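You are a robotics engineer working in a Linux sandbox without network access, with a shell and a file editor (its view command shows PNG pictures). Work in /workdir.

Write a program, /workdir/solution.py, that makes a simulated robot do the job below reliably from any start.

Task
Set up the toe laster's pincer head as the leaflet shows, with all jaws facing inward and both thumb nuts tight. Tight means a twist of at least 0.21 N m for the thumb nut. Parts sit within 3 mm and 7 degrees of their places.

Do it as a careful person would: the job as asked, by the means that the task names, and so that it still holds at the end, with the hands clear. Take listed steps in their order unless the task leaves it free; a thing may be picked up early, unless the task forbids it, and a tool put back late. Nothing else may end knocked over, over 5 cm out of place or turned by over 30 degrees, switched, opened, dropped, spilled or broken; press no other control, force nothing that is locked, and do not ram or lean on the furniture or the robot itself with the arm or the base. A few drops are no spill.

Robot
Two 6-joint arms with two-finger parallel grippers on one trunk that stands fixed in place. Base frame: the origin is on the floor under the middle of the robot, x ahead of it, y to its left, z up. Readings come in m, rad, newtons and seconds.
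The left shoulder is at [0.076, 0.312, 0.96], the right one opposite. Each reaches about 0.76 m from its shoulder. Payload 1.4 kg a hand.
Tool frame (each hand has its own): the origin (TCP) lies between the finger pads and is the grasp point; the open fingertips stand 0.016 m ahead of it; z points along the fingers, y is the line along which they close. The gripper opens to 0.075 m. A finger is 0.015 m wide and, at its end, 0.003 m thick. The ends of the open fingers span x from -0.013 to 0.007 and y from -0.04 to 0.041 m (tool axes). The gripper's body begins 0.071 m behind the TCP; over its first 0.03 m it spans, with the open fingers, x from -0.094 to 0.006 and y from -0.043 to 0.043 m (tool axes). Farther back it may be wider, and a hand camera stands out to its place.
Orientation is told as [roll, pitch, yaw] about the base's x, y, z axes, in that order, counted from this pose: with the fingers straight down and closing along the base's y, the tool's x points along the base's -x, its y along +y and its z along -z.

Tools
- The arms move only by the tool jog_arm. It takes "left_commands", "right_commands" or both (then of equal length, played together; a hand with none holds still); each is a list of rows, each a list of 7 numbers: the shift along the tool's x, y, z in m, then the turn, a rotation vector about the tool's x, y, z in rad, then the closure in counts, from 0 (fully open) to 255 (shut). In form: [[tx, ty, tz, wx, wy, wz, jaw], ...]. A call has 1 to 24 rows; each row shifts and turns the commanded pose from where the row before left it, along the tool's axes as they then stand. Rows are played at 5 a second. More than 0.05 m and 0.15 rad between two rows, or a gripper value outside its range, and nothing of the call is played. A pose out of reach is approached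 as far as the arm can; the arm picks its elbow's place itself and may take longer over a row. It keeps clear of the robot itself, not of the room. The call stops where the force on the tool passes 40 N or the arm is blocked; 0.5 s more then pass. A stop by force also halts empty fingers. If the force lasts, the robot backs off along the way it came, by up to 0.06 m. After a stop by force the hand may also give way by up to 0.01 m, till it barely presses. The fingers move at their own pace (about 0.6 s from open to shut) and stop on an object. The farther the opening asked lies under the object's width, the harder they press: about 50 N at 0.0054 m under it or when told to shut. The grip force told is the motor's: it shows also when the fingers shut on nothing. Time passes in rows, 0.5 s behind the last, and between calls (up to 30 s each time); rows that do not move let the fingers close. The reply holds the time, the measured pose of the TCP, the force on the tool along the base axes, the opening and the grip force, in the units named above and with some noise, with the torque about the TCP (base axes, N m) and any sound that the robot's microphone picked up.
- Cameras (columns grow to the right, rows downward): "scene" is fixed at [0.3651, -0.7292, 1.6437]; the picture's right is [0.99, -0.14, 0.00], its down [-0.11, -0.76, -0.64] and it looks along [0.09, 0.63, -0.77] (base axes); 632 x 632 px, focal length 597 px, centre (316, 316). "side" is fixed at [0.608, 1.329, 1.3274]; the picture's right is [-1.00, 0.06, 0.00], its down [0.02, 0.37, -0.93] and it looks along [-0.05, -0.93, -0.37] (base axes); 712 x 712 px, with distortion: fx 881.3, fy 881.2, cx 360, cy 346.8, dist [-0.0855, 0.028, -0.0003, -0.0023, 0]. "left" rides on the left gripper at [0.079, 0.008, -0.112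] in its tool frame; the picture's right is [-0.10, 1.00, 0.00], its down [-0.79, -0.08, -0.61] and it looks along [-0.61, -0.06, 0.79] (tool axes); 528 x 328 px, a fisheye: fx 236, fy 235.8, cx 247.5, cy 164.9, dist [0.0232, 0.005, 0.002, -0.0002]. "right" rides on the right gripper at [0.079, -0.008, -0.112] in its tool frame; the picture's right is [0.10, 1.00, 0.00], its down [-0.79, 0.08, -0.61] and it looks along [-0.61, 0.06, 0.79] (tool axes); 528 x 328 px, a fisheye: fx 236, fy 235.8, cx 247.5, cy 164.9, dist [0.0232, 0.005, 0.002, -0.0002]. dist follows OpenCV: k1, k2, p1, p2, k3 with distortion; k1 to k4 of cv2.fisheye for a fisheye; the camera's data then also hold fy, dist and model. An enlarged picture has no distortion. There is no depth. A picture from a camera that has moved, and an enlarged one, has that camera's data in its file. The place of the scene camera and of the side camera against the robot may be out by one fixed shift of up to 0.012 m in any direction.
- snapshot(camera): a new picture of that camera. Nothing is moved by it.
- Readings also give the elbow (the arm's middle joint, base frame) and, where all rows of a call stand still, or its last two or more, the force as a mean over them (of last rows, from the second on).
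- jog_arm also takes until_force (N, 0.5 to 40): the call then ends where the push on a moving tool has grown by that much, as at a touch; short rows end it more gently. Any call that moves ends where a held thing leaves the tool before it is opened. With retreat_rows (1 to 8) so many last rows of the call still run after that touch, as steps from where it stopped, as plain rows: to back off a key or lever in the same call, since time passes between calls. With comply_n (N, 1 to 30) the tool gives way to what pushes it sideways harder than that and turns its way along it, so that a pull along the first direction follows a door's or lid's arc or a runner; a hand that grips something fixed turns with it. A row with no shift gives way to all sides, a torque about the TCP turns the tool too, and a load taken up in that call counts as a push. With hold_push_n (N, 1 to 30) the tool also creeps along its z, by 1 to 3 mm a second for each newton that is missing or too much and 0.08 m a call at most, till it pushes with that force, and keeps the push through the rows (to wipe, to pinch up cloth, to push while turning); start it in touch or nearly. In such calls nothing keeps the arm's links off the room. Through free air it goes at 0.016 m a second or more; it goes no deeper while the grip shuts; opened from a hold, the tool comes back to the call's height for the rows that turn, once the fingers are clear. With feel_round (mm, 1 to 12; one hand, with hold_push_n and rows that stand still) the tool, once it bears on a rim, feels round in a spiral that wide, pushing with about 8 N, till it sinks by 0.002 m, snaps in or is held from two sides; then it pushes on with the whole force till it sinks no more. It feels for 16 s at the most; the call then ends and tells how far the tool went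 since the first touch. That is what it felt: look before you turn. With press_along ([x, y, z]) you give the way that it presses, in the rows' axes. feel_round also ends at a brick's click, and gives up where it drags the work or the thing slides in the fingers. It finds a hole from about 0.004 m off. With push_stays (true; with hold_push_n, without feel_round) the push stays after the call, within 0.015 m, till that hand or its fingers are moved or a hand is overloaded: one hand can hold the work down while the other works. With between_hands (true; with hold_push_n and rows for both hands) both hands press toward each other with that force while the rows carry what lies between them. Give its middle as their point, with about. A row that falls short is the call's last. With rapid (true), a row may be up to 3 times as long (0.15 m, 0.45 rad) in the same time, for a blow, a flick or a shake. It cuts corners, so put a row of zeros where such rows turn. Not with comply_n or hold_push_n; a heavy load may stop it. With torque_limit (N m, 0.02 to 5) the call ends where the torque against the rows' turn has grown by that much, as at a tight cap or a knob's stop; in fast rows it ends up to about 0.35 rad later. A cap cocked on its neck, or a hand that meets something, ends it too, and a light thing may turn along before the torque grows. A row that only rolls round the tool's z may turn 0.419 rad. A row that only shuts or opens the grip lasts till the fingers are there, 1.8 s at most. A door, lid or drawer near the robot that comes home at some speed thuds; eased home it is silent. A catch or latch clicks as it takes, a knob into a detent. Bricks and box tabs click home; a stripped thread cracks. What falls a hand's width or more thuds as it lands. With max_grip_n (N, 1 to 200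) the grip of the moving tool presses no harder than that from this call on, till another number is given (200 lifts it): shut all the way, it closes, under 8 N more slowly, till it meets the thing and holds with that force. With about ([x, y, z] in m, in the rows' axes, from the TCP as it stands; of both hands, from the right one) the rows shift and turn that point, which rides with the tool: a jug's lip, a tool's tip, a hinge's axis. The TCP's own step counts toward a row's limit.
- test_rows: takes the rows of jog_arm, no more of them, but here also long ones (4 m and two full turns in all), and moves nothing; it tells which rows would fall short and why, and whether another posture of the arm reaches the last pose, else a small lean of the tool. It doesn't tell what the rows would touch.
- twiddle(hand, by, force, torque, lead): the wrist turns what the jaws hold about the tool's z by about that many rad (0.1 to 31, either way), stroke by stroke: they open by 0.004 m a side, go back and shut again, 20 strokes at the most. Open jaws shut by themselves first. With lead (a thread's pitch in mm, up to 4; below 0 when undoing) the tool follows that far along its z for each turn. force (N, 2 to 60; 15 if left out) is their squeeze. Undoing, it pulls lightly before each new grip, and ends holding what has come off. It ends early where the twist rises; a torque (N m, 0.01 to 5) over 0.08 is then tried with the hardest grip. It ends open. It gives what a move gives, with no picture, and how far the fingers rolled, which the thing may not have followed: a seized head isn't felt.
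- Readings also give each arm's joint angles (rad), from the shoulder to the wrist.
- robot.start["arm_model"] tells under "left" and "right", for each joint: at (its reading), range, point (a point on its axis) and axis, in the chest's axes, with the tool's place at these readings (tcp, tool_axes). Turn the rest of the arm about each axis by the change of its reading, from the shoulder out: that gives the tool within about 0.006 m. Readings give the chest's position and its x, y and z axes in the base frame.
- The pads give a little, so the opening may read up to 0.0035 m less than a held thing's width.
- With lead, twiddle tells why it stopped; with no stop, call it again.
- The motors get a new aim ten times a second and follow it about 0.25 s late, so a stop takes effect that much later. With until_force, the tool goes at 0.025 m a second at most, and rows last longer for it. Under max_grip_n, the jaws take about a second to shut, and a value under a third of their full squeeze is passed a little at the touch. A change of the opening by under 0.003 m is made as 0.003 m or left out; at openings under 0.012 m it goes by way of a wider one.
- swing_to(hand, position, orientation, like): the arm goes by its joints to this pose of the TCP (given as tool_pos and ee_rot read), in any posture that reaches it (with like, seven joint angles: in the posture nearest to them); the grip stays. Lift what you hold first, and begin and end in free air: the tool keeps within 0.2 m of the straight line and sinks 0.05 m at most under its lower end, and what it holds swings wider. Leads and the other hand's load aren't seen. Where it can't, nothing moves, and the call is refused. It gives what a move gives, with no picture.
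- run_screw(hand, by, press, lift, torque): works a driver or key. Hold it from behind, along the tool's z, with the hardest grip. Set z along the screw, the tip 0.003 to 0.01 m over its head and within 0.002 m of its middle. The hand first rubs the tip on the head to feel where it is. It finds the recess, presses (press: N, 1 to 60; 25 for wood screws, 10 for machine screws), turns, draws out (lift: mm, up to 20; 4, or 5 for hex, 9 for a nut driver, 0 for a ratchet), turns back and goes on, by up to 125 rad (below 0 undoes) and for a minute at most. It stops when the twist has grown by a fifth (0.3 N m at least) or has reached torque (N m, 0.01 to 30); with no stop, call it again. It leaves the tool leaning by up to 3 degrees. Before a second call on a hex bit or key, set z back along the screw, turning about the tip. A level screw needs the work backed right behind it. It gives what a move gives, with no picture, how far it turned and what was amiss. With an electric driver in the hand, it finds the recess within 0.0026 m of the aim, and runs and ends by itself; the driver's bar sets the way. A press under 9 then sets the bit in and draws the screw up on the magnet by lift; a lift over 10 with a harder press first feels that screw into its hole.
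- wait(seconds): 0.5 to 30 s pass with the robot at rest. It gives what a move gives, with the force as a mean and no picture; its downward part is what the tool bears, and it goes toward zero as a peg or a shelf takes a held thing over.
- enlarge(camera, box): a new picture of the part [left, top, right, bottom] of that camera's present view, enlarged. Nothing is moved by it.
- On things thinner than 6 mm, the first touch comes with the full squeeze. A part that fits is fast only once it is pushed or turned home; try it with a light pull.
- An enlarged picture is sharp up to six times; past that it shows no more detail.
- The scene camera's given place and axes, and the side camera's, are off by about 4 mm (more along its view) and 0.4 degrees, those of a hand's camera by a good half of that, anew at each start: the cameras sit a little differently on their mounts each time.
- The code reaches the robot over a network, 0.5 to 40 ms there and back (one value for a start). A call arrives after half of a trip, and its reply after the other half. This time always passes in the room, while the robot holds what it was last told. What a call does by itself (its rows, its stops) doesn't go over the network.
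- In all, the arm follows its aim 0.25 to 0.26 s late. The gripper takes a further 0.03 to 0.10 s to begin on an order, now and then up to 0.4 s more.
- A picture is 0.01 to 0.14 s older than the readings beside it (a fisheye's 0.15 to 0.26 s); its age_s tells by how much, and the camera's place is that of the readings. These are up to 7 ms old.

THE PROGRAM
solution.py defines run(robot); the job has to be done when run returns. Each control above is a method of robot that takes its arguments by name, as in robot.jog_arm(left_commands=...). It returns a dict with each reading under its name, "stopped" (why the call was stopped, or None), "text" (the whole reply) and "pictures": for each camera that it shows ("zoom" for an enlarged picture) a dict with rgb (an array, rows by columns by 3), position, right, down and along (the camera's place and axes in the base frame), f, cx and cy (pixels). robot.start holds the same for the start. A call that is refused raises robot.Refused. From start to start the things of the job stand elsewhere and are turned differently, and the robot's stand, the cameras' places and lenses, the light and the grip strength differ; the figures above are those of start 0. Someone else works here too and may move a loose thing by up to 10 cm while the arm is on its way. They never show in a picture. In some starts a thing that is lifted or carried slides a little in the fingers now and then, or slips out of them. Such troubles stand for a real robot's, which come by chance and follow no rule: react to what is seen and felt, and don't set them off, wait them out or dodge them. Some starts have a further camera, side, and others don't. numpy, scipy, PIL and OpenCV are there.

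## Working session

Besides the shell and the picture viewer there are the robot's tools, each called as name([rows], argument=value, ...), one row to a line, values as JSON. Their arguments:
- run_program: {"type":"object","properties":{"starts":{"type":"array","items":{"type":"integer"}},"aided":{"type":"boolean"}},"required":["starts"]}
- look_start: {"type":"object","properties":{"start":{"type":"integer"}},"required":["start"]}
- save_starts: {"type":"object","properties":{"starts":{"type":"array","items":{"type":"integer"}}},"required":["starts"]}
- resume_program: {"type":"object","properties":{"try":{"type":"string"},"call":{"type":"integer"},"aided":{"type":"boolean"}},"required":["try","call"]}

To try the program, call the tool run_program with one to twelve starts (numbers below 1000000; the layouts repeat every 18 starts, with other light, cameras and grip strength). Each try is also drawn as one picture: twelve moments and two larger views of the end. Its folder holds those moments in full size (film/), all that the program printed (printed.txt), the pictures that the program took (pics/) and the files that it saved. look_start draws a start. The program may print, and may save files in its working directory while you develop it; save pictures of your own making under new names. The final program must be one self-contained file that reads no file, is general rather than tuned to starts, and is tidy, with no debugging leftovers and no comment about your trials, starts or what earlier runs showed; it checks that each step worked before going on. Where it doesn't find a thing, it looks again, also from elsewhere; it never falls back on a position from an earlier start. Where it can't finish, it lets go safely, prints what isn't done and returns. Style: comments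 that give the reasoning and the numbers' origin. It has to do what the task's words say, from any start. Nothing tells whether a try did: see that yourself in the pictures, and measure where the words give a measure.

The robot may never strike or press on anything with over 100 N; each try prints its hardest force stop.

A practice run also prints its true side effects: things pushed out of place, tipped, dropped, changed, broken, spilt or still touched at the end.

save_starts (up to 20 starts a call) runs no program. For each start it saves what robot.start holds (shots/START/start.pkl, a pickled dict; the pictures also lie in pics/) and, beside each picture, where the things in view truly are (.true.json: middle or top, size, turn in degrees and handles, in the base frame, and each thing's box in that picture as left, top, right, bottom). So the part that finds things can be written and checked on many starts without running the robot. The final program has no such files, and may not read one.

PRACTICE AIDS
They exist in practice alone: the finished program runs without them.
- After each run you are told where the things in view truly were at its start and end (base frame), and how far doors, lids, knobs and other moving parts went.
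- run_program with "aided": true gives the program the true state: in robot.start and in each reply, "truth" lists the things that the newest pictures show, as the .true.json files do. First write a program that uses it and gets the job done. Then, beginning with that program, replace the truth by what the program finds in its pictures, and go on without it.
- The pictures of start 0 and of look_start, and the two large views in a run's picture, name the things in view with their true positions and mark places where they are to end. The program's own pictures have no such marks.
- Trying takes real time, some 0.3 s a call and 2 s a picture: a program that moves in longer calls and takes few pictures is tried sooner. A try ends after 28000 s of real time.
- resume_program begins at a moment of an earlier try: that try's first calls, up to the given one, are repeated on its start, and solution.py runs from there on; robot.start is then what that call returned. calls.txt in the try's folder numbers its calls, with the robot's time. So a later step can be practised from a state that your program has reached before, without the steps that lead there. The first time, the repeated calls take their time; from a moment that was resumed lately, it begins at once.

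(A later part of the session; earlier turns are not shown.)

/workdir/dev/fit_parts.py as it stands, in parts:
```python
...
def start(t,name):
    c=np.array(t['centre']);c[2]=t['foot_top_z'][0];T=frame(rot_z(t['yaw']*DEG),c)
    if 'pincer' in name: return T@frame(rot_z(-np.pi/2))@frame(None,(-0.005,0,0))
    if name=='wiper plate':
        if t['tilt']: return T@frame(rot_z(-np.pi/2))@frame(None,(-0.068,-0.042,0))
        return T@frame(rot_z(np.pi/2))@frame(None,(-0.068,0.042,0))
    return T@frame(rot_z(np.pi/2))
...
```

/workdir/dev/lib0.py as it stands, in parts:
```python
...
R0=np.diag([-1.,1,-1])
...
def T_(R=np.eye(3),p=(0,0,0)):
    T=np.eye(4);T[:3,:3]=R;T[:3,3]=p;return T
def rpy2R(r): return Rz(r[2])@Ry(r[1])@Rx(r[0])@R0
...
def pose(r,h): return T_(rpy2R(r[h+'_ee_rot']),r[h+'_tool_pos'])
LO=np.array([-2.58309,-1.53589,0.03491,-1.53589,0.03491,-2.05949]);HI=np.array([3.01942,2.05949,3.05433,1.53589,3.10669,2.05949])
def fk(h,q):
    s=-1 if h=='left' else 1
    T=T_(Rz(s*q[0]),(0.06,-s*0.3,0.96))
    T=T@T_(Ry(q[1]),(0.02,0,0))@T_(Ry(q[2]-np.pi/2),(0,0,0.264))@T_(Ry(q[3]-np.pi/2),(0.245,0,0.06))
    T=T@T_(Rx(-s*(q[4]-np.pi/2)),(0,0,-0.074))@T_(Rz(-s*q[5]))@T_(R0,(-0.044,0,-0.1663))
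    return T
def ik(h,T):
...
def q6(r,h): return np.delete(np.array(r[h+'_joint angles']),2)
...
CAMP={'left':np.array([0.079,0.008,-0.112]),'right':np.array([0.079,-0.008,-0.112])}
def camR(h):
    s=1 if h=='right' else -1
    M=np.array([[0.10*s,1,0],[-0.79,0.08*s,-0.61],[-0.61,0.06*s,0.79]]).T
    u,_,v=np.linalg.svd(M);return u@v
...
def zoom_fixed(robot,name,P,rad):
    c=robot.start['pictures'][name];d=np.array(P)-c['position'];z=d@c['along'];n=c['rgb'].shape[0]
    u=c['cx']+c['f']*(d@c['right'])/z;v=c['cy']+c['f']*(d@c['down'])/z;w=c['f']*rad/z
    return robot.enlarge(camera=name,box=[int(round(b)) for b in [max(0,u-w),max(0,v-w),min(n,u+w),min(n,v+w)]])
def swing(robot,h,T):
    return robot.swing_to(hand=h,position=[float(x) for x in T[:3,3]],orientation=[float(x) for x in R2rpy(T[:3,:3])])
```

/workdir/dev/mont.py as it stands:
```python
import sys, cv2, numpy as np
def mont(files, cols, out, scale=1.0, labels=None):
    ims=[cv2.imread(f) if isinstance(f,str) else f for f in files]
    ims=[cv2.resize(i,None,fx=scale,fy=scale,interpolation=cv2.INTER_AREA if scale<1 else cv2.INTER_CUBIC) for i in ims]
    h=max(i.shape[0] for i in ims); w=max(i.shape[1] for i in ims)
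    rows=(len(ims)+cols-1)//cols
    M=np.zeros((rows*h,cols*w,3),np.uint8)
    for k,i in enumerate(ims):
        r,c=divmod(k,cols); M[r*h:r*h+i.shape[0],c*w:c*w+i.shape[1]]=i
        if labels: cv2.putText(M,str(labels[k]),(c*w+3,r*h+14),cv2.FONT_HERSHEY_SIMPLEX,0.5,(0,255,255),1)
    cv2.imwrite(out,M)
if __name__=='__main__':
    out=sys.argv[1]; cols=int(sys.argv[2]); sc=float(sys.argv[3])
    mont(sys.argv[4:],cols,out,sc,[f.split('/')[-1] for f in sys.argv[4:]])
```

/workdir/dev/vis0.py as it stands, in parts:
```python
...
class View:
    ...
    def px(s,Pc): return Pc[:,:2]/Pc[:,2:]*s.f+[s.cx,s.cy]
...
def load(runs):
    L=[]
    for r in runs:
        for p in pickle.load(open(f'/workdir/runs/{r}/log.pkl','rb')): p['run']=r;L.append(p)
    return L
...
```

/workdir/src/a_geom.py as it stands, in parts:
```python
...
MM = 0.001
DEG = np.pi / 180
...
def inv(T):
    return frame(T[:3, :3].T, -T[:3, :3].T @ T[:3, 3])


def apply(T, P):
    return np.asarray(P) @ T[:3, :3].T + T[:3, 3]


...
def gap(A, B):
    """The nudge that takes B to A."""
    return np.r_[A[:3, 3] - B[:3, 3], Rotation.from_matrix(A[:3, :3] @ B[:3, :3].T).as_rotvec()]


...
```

View /workdir/view/a.png

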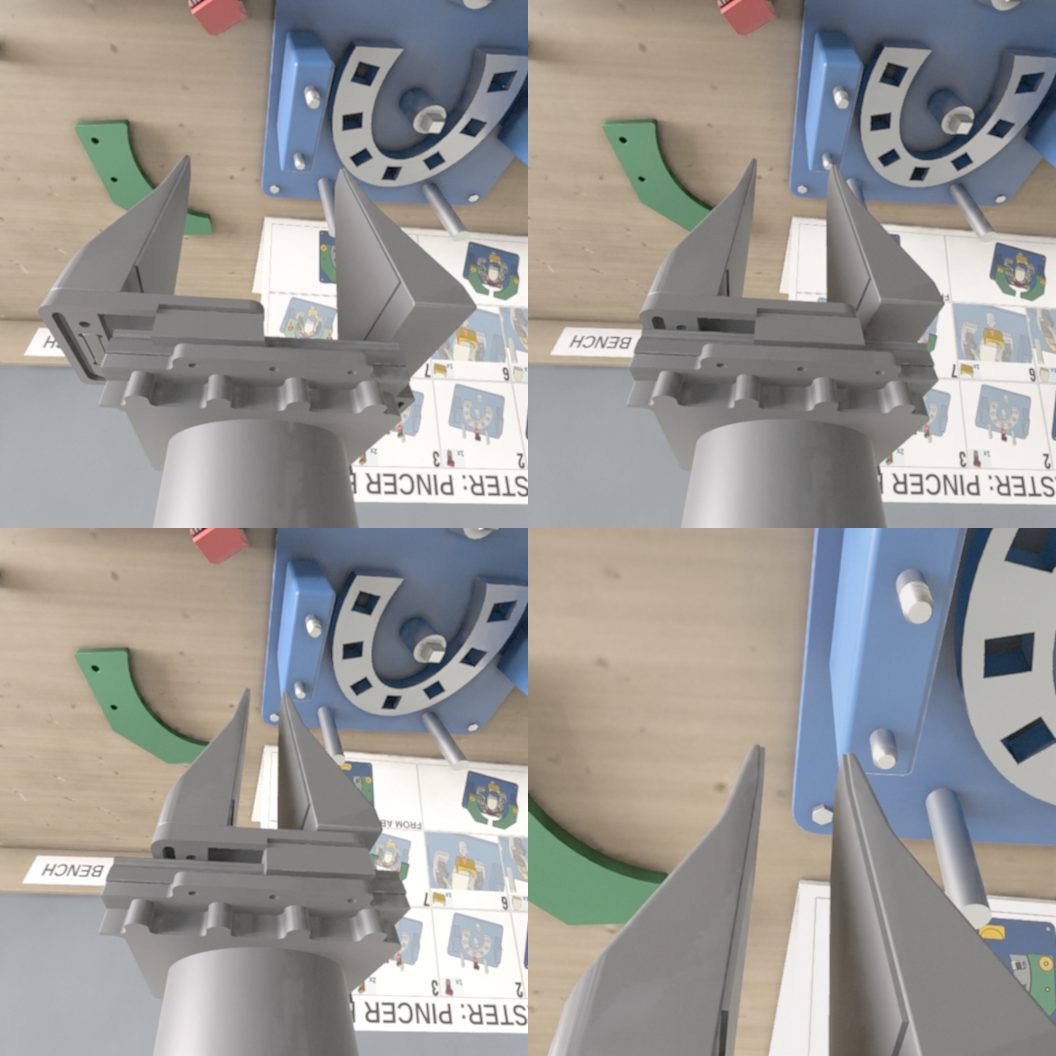

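View /workdir/view/b.png

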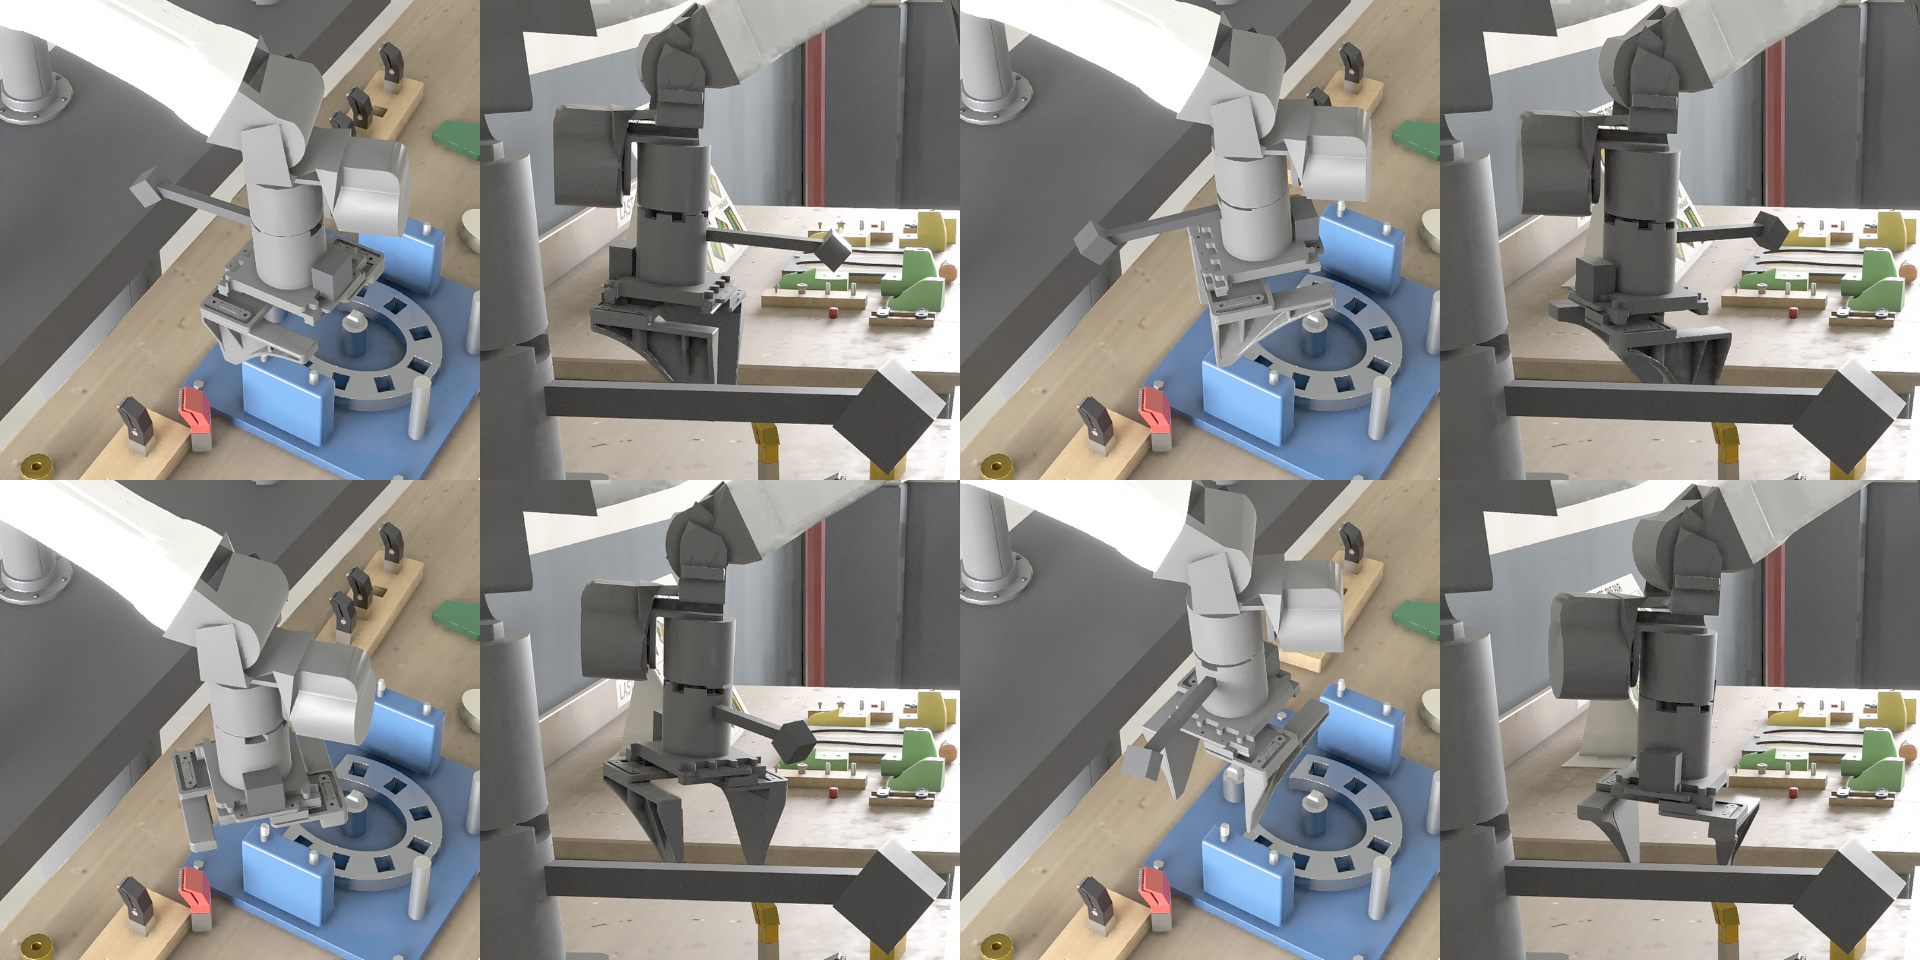

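```bash
cd /workdir && cat > solution.py <<'E'
import sys, os, time
sys.path.insert(0,'/workdir/dev')
from lib0 import *
def run(robot):
    log=[];rng=np.random.default_rng(1)
    def strip(rr): return {k:v for k,v in rr.items() if k not in('pictures','truth','text')}
    def keep(r,tag,rr=None,cmd=None):
        p=dict(r['pictures']['zoom']) if r else {}; p['tag']=tag; p['read']=None if rr is None else strip(rr); p['cmd']=cmd
        log.append(p)
    cam=np.array(robot.start['pictures']['side']['position'])
    h='left'
    for name,ax,sg in (('y+',1,1),('y-',1,-1),('x+',0,1),('x-',0,-1)):
        best=None
        for it in range(4000):
            p=np.array([rng.uniform(0.25,0.45),rng.uniform(0.15,0.4),rng.uniform(0.95,1.1)])
            v=(cam-p)/np.linalg.norm(cam-p)*sg
            z=rng.normal(size=3);z-=v*(z@v);z/=np.linalg.norm(z)
            R=np.c_[np.cross(v,z),v,z] if ax==1 else np.c_[v,np.cross(z,v),z]
            T=T_(R,p);q=ik(h,T)
            if q is None or z[2]>0.1 or (T@T_(camR(h),CAMP[h]))[2,3]<0.97: continue
            m=min((q-LO).min(),(HI-q).min(),0.4)-0.3*abs(q[4]-np.pi/2)
            if best is None or m>best[0]: best=(m,T)
        if best is None: print('none',name);continue
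        T=best[1]
        try: swing(robot,h,T)
        except robot.Refused as e: print(name,e);continue
        for jaw in (0,200):
            r=robot.jog_arm(**{h+'_commands':[[0]*6+[jaw]]*4})
            keep(zoom_fixed(robot,'side',T[:3,3]-0.1*T[:3,2]-0.02*T[:3,0],0.17),(name,jaw,'wide'),r,T)
            keep(zoom_fixed(robot,'side',T[:3,3]-0.035*T[:3,2]-0.03*T[:3,0],0.085),(name,jaw,'near'),r,T)
    swing(robot,h,T_(R0,(0.25,0.5,1.0)))
    h='right'
    def to(T,T2,n=1,hold=0):
        D=np.linalg.inv(T)@T2
        rows=[[float(x) for x in [*D[:3,3],*Rot.from_matrix(D[:3,:3]).as_rotvec(),0]]]+[[0]*7]*hold
        return robot.jog_arm(**{h+'_commands':rows})
    for T in (T_(rpy2R([0,0,0.3]),(0.38,-0.15,0.93)),T_(rpy2R([0,-0.7,0.3]),(0.62,-0.1,0.93))):
        swing(robot,h,T);q=ik(h,T);r=robot.wait(seconds=0.5)
        print('swing',(ik(h,pose(r,h))-q)*1000)
        r=robot.wait(seconds=5);print('wait5',(ik(h,pose(r,h))-q)*1000)
        q0=q.copy()
        for d in [.03,.004,.004,.002,.002,.001,.001,0,-.004,-.004,-.004,-.004,-.004,-.004,-.004,-.002,-.002,-.01,-.03,.025,.002,.002,.01,-.025,-.003]:
            q=q+d;T2=fk(h,q);t0=r['time'];r=to(T,T2);T=T2;qq=ik(h,pose(r,h))
            print('%6.1f'%(d*1000),((qq-q0)*1000).round(1),((q-qq)*1000).round(1),round(r['time']-t0,2),r[h+'_force'])
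    print(r['text'])
    pickle.dump(log,open('log.pkl','wb'))
E
```

```text
(no output)
```

run_program(starts=[5], aided=true)

```text
start 5: the program ran to its end; ended at 77 s after 85 calls; force stops 0; side effects: none; picture: runs/008_start5/film.png
truly, at the start (base frame, m): toe pincer middle [0.309, -0.224, 0.777], turned -58.0 degrees; corner pincer middle [0.465, 0.298, 0.777], turned 146.0 degrees; corner pincer middle [0.36, -0.437, 0.777], turned 40.0 degrees; side pincer middle [0.221, 0.323, 0.783], turned -85.0 degrees; side pincer middle [0.27, -0.263, 0.783], turned -89.0 degrees; side pincer middle [0.23, 0.232, 0.783], turned -85.0 degrees; side pincer middle [0.234, 0.186, 0.783], turned -85.0 degrees; insole pad middle [0.428, 0.17, 0.75], turned 79.0 degrees; last guide middle [0.232, -0.483, 0.759], turned 79.0 degrees; wiper plate middle [0.365, 0.365, 0.745], turned 173.0 degrees; wiper plate middle [0.506, -0.315, 0.745], turned 96.0 degrees; thumb nut middle [0.443, 0.232, 0.748], turned -90.0 degrees; thumb nut middle [0.201, -0.33, 0.748], turned 71.0 degrees; pincer holder middle [0.232, 0.255, 0.75], turned -85.0 degrees; pincer holder middle [0.276, -0.318, 0.75], turned -89.0 degrees; leaflet middle [0.66, 0.028, 0.873], turned -93.0 degrees
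truly, at the end (base frame, m): toe pincer middle [0.309, -0.224, 0.777], turned -58.0 degrees; corner pincer middle [0.465, 0.298, 0.777], turned 146.0 degrees; corner pincer middle [0.36, -0.437, 0.777], turned 40.0 degrees; side pincer middle [0.221, 0.323, 0.783], turned -85.0 degrees; side pincer middle [0.27, -0.263, 0.783], turned -89.0 degrees; side pincer middle [0.23, 0.232, 0.783], turned -85.0 degrees; side pincer middle [0.234, 0.186, 0.783], turned -85.0 degrees; insole pad middle [0.428, 0.17, 0.75], turned 79.0 degrees; last guide middle [0.232, -0.483, 0.759], turned 79.0 degrees; wiper plate middle [0.365, 0.365, 0.745], turned 173.0 degrees; wiper plate middle [0.506, -0.315, 0.745], turned 96.0 degrees; thumb nut middle [0.443, 0.232, 0.748], turned -90.0 degrees; thumb nut middle [0.201, -0.33, 0.748], turned 71.0 degrees; leaflet middle [0.66, 0.028, 0.873], turned -93.0 degrees; pincer holder middle [0.232, 0.255, 0.75], turned -85.0 degrees
6 47.1 34.5 38.2] [ 3.3 10.2  8.4 -3.1  9.5  5.8] 0.8 [0.7, 0.0, -0.2]
  -4.0 [37.9 37.9 28.9 51.5 31.9 37.6] [  2.1   2.1  11.1 -11.5   8.1   2.4] 0.7 [-2.5, -1.6, -1.2]
  -4.0 [39.6 33.8 33.6 43.1 34.3 37. ] [-3.6  2.2  2.4 -7.1  1.7 -1. ] 1.0 [0.1, 1.1, 0.3]
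  -4.0 [36.1 32.2 37.6 33.5 33.1 37. ] [-4.1 -0.2 -5.6 -1.5 -1.1 -5. ] 0.7 [1.3, 1.1, 0.2]
  -4.0 [34.5 37.4 24.2 38.6 31.6 37.2] [ -6.5  -9.4   3.8 -10.6  -3.6  -9.2] 0.7 [-2.6, -0.2, 0.0]
  -4.0 [28.3 37.4 23.8 33.9 32.1 28.6] [ -4.3 -13.4   0.2  -9.9  -8.1  -4.6] 0.9 [-1.9, -0.6, -0.2]
  -4.0 [22.1 36.3 22.8 26.4 24.3 24.7] [ -2.1 -16.3  -2.8  -6.4  -4.3  -4.7] 0.7 [-1.4, 0.3, -1.5]
  -4.0 [21.6 32.3 20.7 21.5 26.  21.4] [ -5.6 -16.3  -4.7  -5.5 -10.   -5.4] 0.8 [0.4, 0.7, 0.1]
  -2.0 [16.8 33.6 18.4 21.1 19.  19.9] [ -2.8 -19.6  -4.4  -7.1  -5.   -5.9] 0.7 [-0.2, 0.3, -1.1]
  -2.0 [15.  37.2  9.9 25.9 17.8 16.8] [ -3.  -25.2   2.1 -13.9  -5.8  -4.8] 0.7 [-0.7, 0.7, -0.9]
 -10.0 [ 7.4 17.8 15.5  7.4 13.2  8.7] [ -5.4 -15.8 -13.5  -5.4 -11.2  -6.7] 0.8 [-1.1, 0.3, -1.5]
 -30.0 [-24.2  -2.5 -27.3  -8.7 -17.5 -17.7] [ -3.8 -25.5  -0.7 -19.3 -10.5 -10.3] 0.7 [-1.4, 0.0, -0.9]
  25.0 [ -8.7 -12.2   4.1 -13.3 -11.3  -8.7] [ 5.7  9.2 -7.1 10.3  8.3  5.7] 0.9 [2.3, 0.9, 0.5]
   2.0 [-4.5 -9.8  1.  -1.4 -5.9 -5.3] [ 3.5  8.8 -2.   0.4  4.9  4.3] 0.7 [-1.1, -0.2, -0.1]
   2.0 [ -3.4 -13.7  10.3  -5.8  -6.5  -5.9] [ 4.4 14.7 -9.3  6.8  7.5  6.9] 0.7 [-0.4, -0.2, 0.7]
  10.0 [ 8.1 -7.2  9.9  4.4  2.9  6.5] [ 2.9 18.2  1.1  6.6  8.1  4.5] 0.8 [-1.4, -0.4, -0.1]
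 -25.0 [ -8.9  -1.7 -12.4   1.9  -8.7  -8.7] [ -5.1 -12.3  -1.6 -15.9  -5.3  -5.3] 0.7 [-2.2, -0.1, -1.2]
  -3.0 [-12.4  -7.8 -15.   -8.4  -8.5 -14. ] [-4.6 -9.2 -2.  -8.6 -8.5 -3. ] 0.8 [2.9, 0.9, 1.0]
time: 77.5
left_tool_pos: [0.2517, 0.499, 1.001]
left_ee_rot: [0.005, -0.01, 0.004]
left_force: [-0.7, -1.1, -0.3]
left_torque: [0.0, -0.04, 0.05]
left_gripper_width: 0.016
left_finger_force: 0.1
left_joint angles: [-0.703, 0.129, 0.0, 1.602, 1.398, 1.567, -0.698]
left_elbow: [0.101, 0.335, 1.222]
right_tool_pos: [0.6268, -0.1046, 0.9412]
right_ee_rot: [-0.002, -0.731, 0.305]
right_force: [2.9, 0.9, 1.0]
right_torque: [-0.01, 0.04, 0.0]
right_gripper_width: 0.0752
right_finger_force: 0.1
right_joint angles: [0.337, 0.862, 0.0, 0.878, 0.67, 1.595, 0.024]
right_elbow: [0.2681, -0.227, 1.132]
right joints allow a turn about the tool's z of: [2.094, -2.094]
chest position: [-0.0, 0.0001, 0.96]
chest axes: [[1.0, 0.0, 0.0], [0.0, 1.0, 0.0], [0.0, 0.0, 1.0]]
```

```bash
cd /workdir && head -32 runs/008_start5/printed.txt | cut -c1-130; cat > /tmp/a.py <<'E'
import sys; sys.path.insert(0,'/workdir/dev')
from vis0 import *
import lib0
L=load(['008_start5'])
print([(i,p['tag'],round(p['f'])) for i,p in enumerate(L)])
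def br(im): return (255*(im[...,::-1]/255.)**0.6).astype(np.uint8)
mont([cv2.resize(br(p['rgb']),(480,480)) for p in L[:8]],4,'/workdir/view/a.png')
if len(L)>8: mont([cv2.resize(br(p['rgb']),(480,480)) for p in L[8:]],4,'/workdir/view/b.png')
E
python3 /tmp/a.py
```

```text
swing [ -2.7819  -3.94   -10.7839  15.6471   6.9389   9.2213]
wait5 [-2.8064 -4.7737 -8.3444 14.0411  6.9389  9.1968]
  30.0 [24.8 18.8 20.7 25.4 22.8 22.5] [ 5.2 11.2  9.3  4.6  7.2  7.5] 0.7 [-1.6, -0.2, -0.2]
   4.0 [30.  22.5 31.2 28.1 26.2 24.6] [ 4.  11.5  2.8  5.9  7.8  9.4] 0.7 [-1.2, -0.2, 0.5]
   4.0 [32.2 28.9 32.6 29.7 26.1 33.6] [ 5.8  9.1  5.4  8.3 11.9  4.4] 0.8 [0.3, -0.3, 0.4]
   2.0 [34.3 27.7 38.4 28.3 27.6 33.7] [ 5.7 12.3  1.6 11.7 12.4  6.3] 0.7 [1.5, 0.7, -0.1]
   2.0 [36.3 29.3 41.2 31.2 28.4 33.7] [ 5.7 12.7  0.8 10.8 13.6  8.3] 0.8 [-0.2, -0.7, 0.7]
   1.0 [40.2 29.5 42.7 32.  37.  35.6] [ 2.8 13.5  0.3 11.   6.   7.4] 0.7 [0.2, 0.4, 0.1]
   1.0 [40.4 29.8 43.  31.3 37.  35.8] [ 3.6 14.2  1.  12.7  7.   8.2] 0.7 [0.2, -0.7, 0.2]
   0.0 [40.4 29.9 43.3 31.  37.  35.8] [ 3.6 14.1  0.7 13.   7.   8.2] 0.8 [-0.5, 0.4, -0.5]
  -4.0 [40.9 34.3 39.  34.  37.4 36.2] [-0.9  5.7  1.   6.   2.6  3.8] 0.7 [0.4, 0.5, 0.5]
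  -4.0 [36.9 33.8 39.5 34.6 35.3 36.2] [-0.9  2.2 -3.5  1.4  0.7 -0.2] 0.8 [-0.9, 0.1, 0.0]
  -4.0 [35.2 34.5 38.9 36.3 33.9 36.5] [-3.2 -2.5 -6.9 -4.3 -1.9 -4.5] 0.7 [-1.6, -1.0, -0.8]
  -4.0 [30.  34.4 37.1 32.2 29.3 32.3] [-2.  -6.4 -9.1 -4.2 -1.3 -4.3] 0.7 [0.4, 0.3, -0.2]
  -4.0 [28.7 33.8 35.8 27.4 31.3 33.1] [ -4.7  -9.8 -11.8  -3.4  -7.3  -9.1] 0.8 [-0.9, 0.4, 0.0]
  -4.0 [22.3 33.5 28.1 28.5 26.5 30.8] [ -2.3 -13.5  -8.1  -8.5  -6.5 -10.8] 0.7 [-0.6, 0.1, 0.2]
  -4.0 [19.5 33.9 23.  26.3 23.2 22.1] [ -3.5 -17.9  -7.  -10.3  -7.2  -6.1] 0.8 [-0.7, 0.6, -1.1]
  -2.0 [17.3 33.5 20.1 25.3 21.9 20.9] [ -3.3 -19.5  -6.1 -11.3  -7.9  -6.9] 0.7 [-0.6, -1.2, -1.0]
  -2.0 [14.3 27.8 18.2 20.3 18.8 19. ] [ -2.3 -15.8  -6.2  -8.3  -6.8  -7. ] 0.7 [1.1, 0.1, -0.3]
 -10.0 [ 6.2 16.  17.7  8.4 13.6  7.1] [ -4.2 -14.  -15.7  -6.4 -11.6  -5.1] 0.8 [0.2, 0.6, -0.6]
 -30.0 [-24.6 -11.5 -21.3 -14.6 -21.4 -23.6] [ -3.4 -16.5  -6.7 -13.4  -6.6  -4.4] 0.7 [-0.4, 0.3, -0.1]
  25.0 [ -8.9 -10.8  -9.5 -10.1 -10.7 -10.9] [5.9 7.8 6.5 7.1 7.7 7.9] 0.7 [1.7, -0.4, 0.3]
   2.0 [ -3.1 -11.4  -2.3 -10.4  -7.3 -10.1] [ 2.1 10.4  1.3  9.4  6.3  9.1] 0.8 [0.1, -0.5, -0.1]
   2.0 [ -3.6 -11.6  -1.2  -9.3  -8.5  -7.6] [ 4.6 12.6  2.2 10.3  9.5  8.6] 0.7 [0.6, -0.5, 0.6]
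  10.0 [ 6.2 -2.8  7.9  0.1  1.4  1.2] [ 4.8 13.8  3.1 10.9  9.6  9.8] 0.9 [-0.5, -0.4, 0.7]
 -25.0 [-10.    0.9 -10.1  -2.1 -10.8  -7. ] [ -4.  -14.9  -3.9 -11.9  -3.2  -7. ] 0.7 [0.3, -0.5, 0.1]
  -3.0 [-10.5  -1.3 -12.2  -8.7  -9.5  -7.5] [ -6.5 -15.7  -4.8  -8.3  -7.5  -9.5] 0.8 [-0.7, -0.3, -0.2]
swing [  2.7898 -10.4888 -22.4604  25.4404  -9.1177  11.0084]
wait5 [  1.6386 -11.6563 -16.7834  20.9114  -9.8653  10.1329]
  30.0 [23.7 22.5 18.  32.9 22.2 27.1] [ 6.3  7.5 12.  -2.9  7.8  2.9] 0.7 [-0.8, -0.2, -0.8]
   4.0 [28.9 18.2 38.2 25.1 24.4 28.4] [ 5.1 15.8 -4.2  8.9  9.6  5.6] 0.7 [-2.4, -2.0, -1.0]
   4.0 [33.3 25.9 36.  33.  29.  32.7] [ 4.7 12.1  2.   5.   9.   5.3] 0.8 [-0.9, -0.8, -1.3]
[(0, ('y+', 0, 'wide'), 1046), (1, ('y+', 0, 'near'), 2058), (2, ('y+', 200, 'wide'), 1046), (3, ('y+', 200, 'near'), 2058), (4, ('y-', 0, 'wide'), 1505), (5, ('y-', 0, 'near'), 3097), (6, ('y-', 200, 'wide'), 1505), (7, ('y-', 200, 'near'), 3097), (8, ('x+', 0, 'wide'), 1030), (9, ('x+', 0, 'near'), 2110), (10, ('x+', 200, 'wide'), 1030), (11, ('x+', 200, 'near'), 2110), (12, ('x-', 0, 'wide'), 1076), (13, ('x-', 0, 'near'), 2146), (14, ('x-', 200, 'wide'), 1076), (15, ('x-', 200, 'near'), 2146)]
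```

View /workdir/view/a.png

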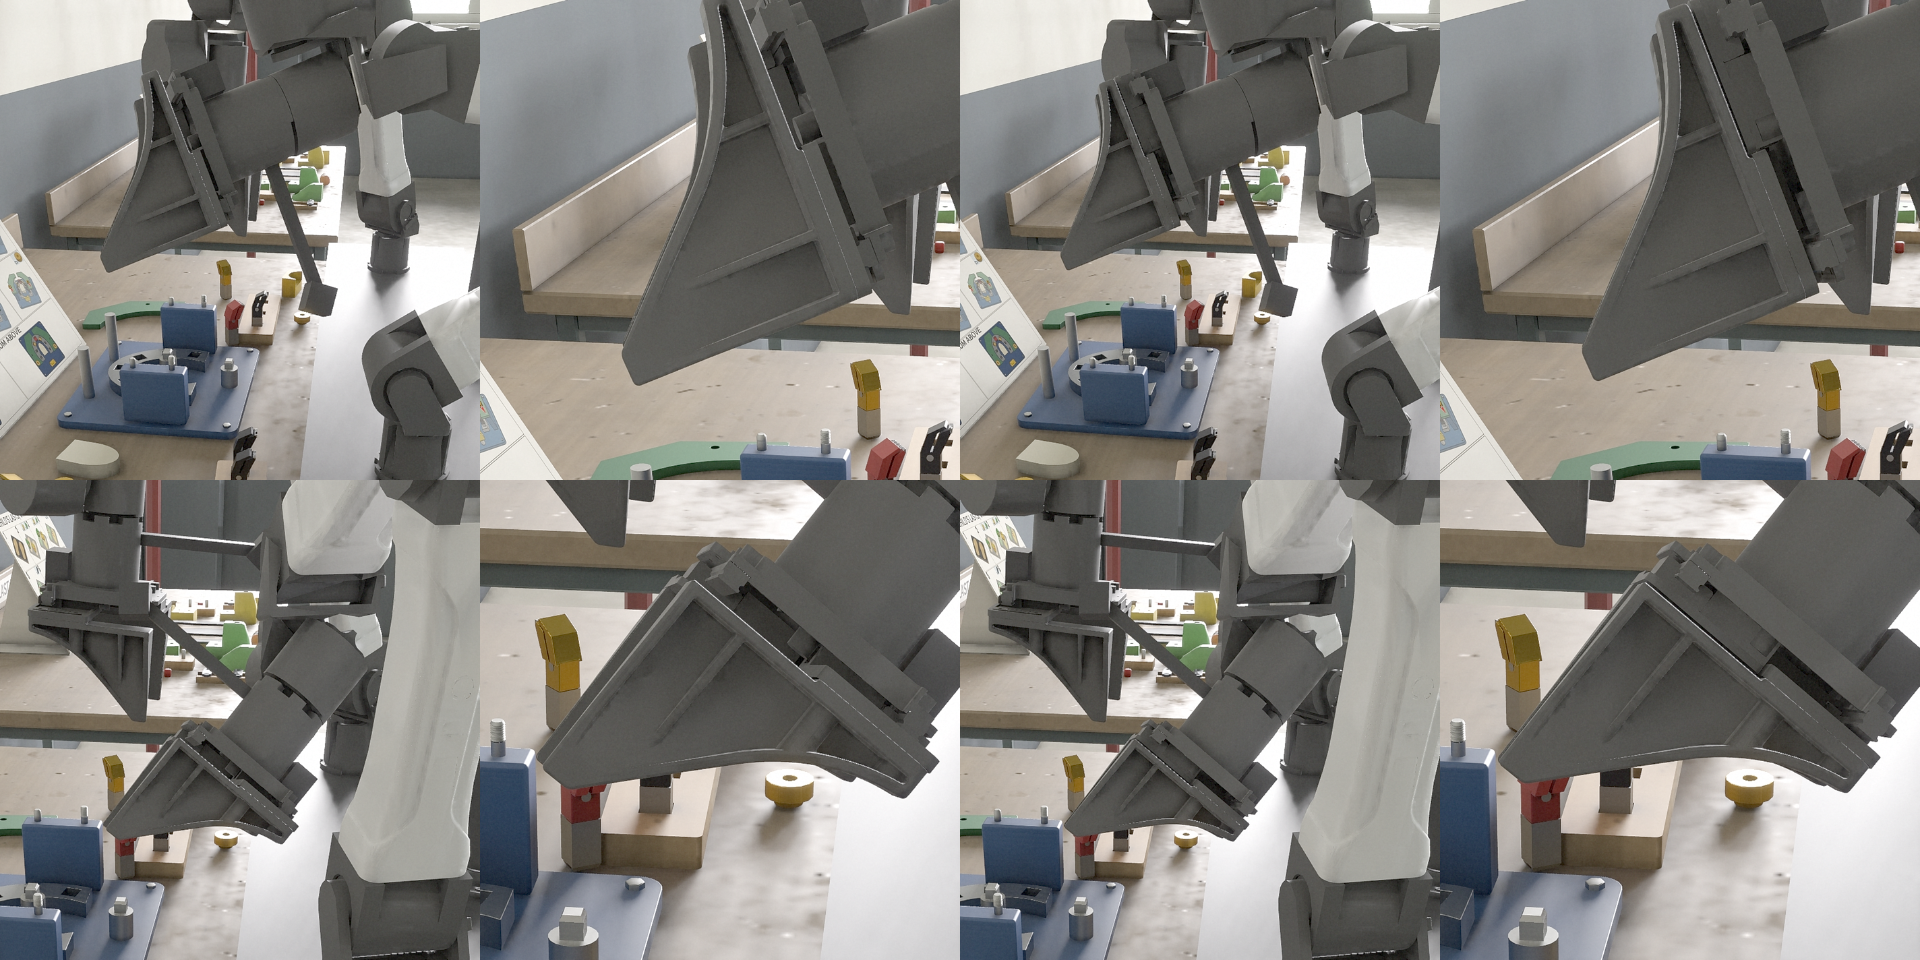

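```bash
cd /workdir/dev && cat > /tmp/a.py <<'E'
import sys; sys.path.insert(0,'/workdir/dev')
from vis0 import *
import lib0
L=load(['007_start5'])
s=pickle.load(open("/workdir/shots/5/start.pkl",'rb'))
mount={h:inv(lib0.pose(s,h))@View(s['pictures'][h]).pose for h in('left','right')}
A=[];B=[];C=[]
for i,p in enumerate(L):
    if p['tag'][0]!='head' or p['tag'][1]=='scene': continue
    h=p['tag'][1];r=p['read'];T=lib0.pose(r,h);qj=lib0.q6(r,h);Tc=View(p).pose@inv(mount[h])
    A.append(gap(T,lib0.fk(h,qj)));B.append(gap(T,Tc));C.append(gap(Tc,lib0.fk(h,qj)))
    if 12<=i<=26: print(i,(qj-lib0.ik(h,p['cmd']))*1000,(lib0.ik(h,Tc)-lib0.ik(h,p['cmd']))*1000)
for X in(A,B,C): print(np.std(X,0)*1000,np.mean(X,0)*1000)
print(L[5]['read']); print({k:v for k,v in L[5].items() if k not in('rgb','read','cmd')})
E
python3 /tmp/a.py
```

```text
12 [ -4.3676 -13.3871   9.5992 -11.5747 -10.1612  -5.7837] [ -2.7723 -14.4722  10.2851 -10.3943  -8.9221  -4.9576]
13 [ -4.3676 -13.3871   9.5992 -11.5747 -10.1612  -3.7837] [ -4.9942 -14.9551  13.0586 -11.9701  -9.5213  -5.551 ]
14 [  1.6324  -9.3871   6.5992  -9.5747 -10.1612  -3.7837] [  2.0807 -10.105    5.7078  -8.9922  -9.2556  -4.7101]
15 [ 3.6324  8.6129  6.5992 -5.5747 -6.1612 -1.7837] [ 3.2614  8.3147  7.0519 -6.4688 -6.9752 -2.6057]
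16 [  3.6324 -19.3871   4.5992  -4.5747  -4.1612  -1.7837] [  2.937  -20.9126   4.8285  -4.3419  -4.4871  -3.1761]
17 [  3.6324 -12.3871  12.5992  -4.5747  -4.1612  -0.7837] [  2.7893 -12.2852  13.7727  -4.1203  -4.6405  -1.5703]
18 [  3.6324 -12.3871   0.5992  -5.5747  -3.1612  -1.7837] [  3.0059 -13.9467   1.8755  -5.7016  -3.2212  -2.5528]
19 [  1.6324 -10.3871   0.5992  11.4253  -4.1612  -1.7837] [  2.0908 -12.2722   2.1585  10.0636  -4.7753  -2.0375]
20 [  1.6324 -10.3871   0.5992  -7.5747  -1.1612  -0.7837] [  2.0098 -11.2138   1.7307  -7.9828  -1.51    -0.9353]
21 [ 1.6324 -7.3871  0.5992 -4.5747 -8.1612 -1.7837] [ 1.294  -8.5323 -0.056  -4.3958 -7.4674 -2.6814]
22 [ 1.6324 -7.3871  0.5992 -2.5747  7.8388 -0.7837] [ 1.8417 -7.4897  0.7301 -2.4298  7.7032 -0.3658]
23 [  0.6324  -7.3871   0.5992  -2.5747   5.8388 -13.7837] [  0.2588  -7.4204   0.8139  -2.5519   6.136  -14.98  ]
24 [ 0.6324 -5.3871  0.5992 -0.5747  7.8388  9.2163] [ 0.3257 -7.5925  1.5718 -0.8224  7.1313  8.1253]
25 [ -2.7707 -11.2994  -9.8369   3.9025  14.1152  -4.0563] [ -4.0652 -13.4272  -6.4152   1.2202  14.4179  -5.2158]
26 [-0.8436  9.9664 -7.418   6.6501 11.2397  6.9584] [ 1.6252 10.4147 -7.5372  6.6316 10.4983  8.7284]
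[0.256  0.2553 0.2655 1.0235 1.0419 1.051 ] [ 0.023  -0.004  -0.0052 -0.1194 -0.0144 -0.0645]
[0.4755 0.3291 0.2683 0.9048 0.9145 0.7654] [ 0.4792 -0.109  -0.0713 -0.2907  0.1485 -0.4201]
[0.5351 0.3811 0.3386 1.0237 1.2076 0.8119] [-0.4562  0.105   0.0662  0.1714 -0.1628  0.3556]
{'stopped': None, 'time': 14.8, 'left_tool_pos': [0.2524, 0.5021, 0.9974], 'left_ee_rot': [0.0, 0.005, 0.007], 'left_force': [1.3, 0.6, 0.4], 'left_mean force': [0.87, 0.53, 0.24], 'left_torque': [0.0, 0.04, 0.02], 'left_gripper_width': 0.0752, 'left_finger_force': 0.0, 'left_joint angles': [-0.705, 0.154, 0.0, 1.592, 1.4, 1.574, -0.698], 'left_elbow': [0.1061, 0.3389, 1.221], 'right_tool_pos': [0.3466, -0.2609, 0.9344], 'right_ee_rot': [0.066, -0.356, 1.489], 'right_force': [-1.0, -0.4, -0.8], 'right_mean force': [-0.76, -0.28, -0.12], 'right_torque': [-0.04, -0.07, -0.03], 'right_gripper_width': 0.0752, 'right_finger_force': 0.0, 'right_joint angles': [0.073, 0.113, 0.0, 1.869, 1.173, 1.21, -1.431], 'right_elbow': [0.1099, -0.296, 1.222], 'chest position': [-0.0, 0.0001, 0.96], 'chest axes': [[1.0, 0.0, 0.0], [0.0, 1.0, 0.0], [0.0, 0.0, 1.0]]}
{'position': array([ 0.3521, -0.3753,  1.0115]), 'right': array([-0.9991, -0.0321,  0.0279]), 'down': array([0.0069, 0.524 , 0.8517]), 'along': array([-0.0419,  0.8511, -0.5233]), 'f': 568.1, 'cx': 362.6, 'cy': 330.9, 'age_s': 0.262, 'tag': ('head', 'right'), 'run': '007_start5'}
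```

View /workdir/view/b.png

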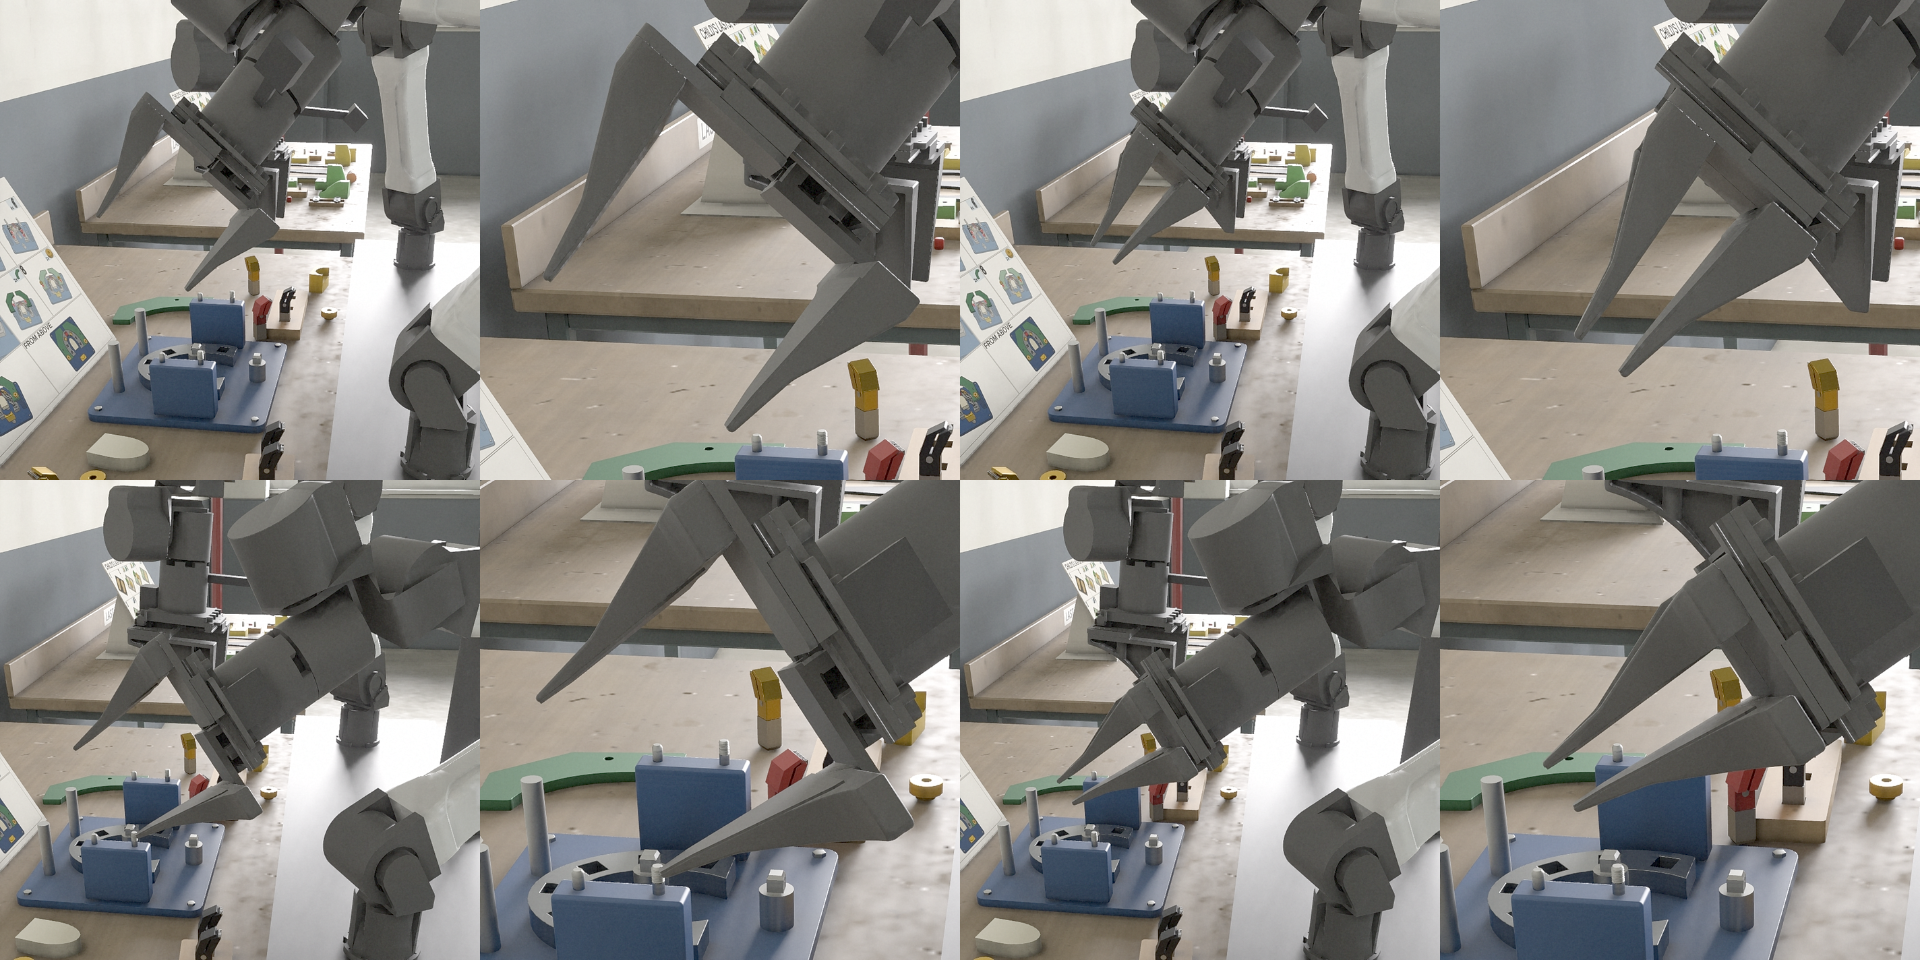

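```bash
cd /workdir/dev && cat > /tmp/a.py <<'E'
import sys; sys.path.insert(0,'/workdir/dev')
from vis0 import *
import lib0
L=load(['008_start5'])
def br(im): return (255*np.clip(im[...,::-1]/200.,0,1)**0.7).astype(np.uint8)
def rect(p,ax,lvl,ur,zr,k,adj=(0,0,0)):
    v=View(p);T=lib0.fk('left',lib0.q6(p['read'],'left'))
    U,Z=np.meshgrid(np.arange(ur[0],ur[1],1/k),np.arange(zr[0],zr[1],1/k))
    a=adj[2]*DEG;U2=np.cos(a)*U-np.sin(a)*Z+adj[0];Z2=np.sin(a)*U+np.cos(a)*Z+adj[1]
    P=np.zeros(U.shape+(3,));P[...,ax]=U2;P[...,1-ax]=lvl;P[...,2]=Z2
    uv=v.px(apply(inv(v.pose)@T,P.reshape(-1,3)*MM)).reshape(U.shape+(2,)).astype(np.float32)
    im=cv2.remap(br(p['rgb']),uv[...,0],uv[...,1],cv2.INTER_CUBIC)
    st=10 if k>3 else 20
    for u in range(-200,200,st):
        x=int((u-ur[0])*k);cv2.line(im,(x,0),(x,2000),(0,255,255) if u else (0,0,255),1);cv2.putText(im,str(u),(x+2,12),0,0.35,(0,255,0))
    for z in range(-300,200,st):
        y=int((z-zr[0])*k);cv2.line(im,(0,y),(2000,y),(0,255,255) if z else (0,0,255),1);cv2.putText(im,str(z),(2,y-2),0,0.35,(0,255,0))
    return im
ims=[rect(L[3],0,10,(-120,30),(-110,35),4.2,eval(sys.argv[1])),rect(L[9],1,5,(-80,80),(-110,35),4.2,eval(sys.argv[2])),rect(L[2],0,0,(-160,120),(-270,35),2,eval(sys.argv[1])),rect(L[8],1,-30,(-140,140),(-270,35),2,eval(sys.argv[2]))]
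mont(ims,2,'/workdir/view/a.png')
E
python3 /tmp/a.py 0,0,0 0,0,0
```

```text
(no output)
```

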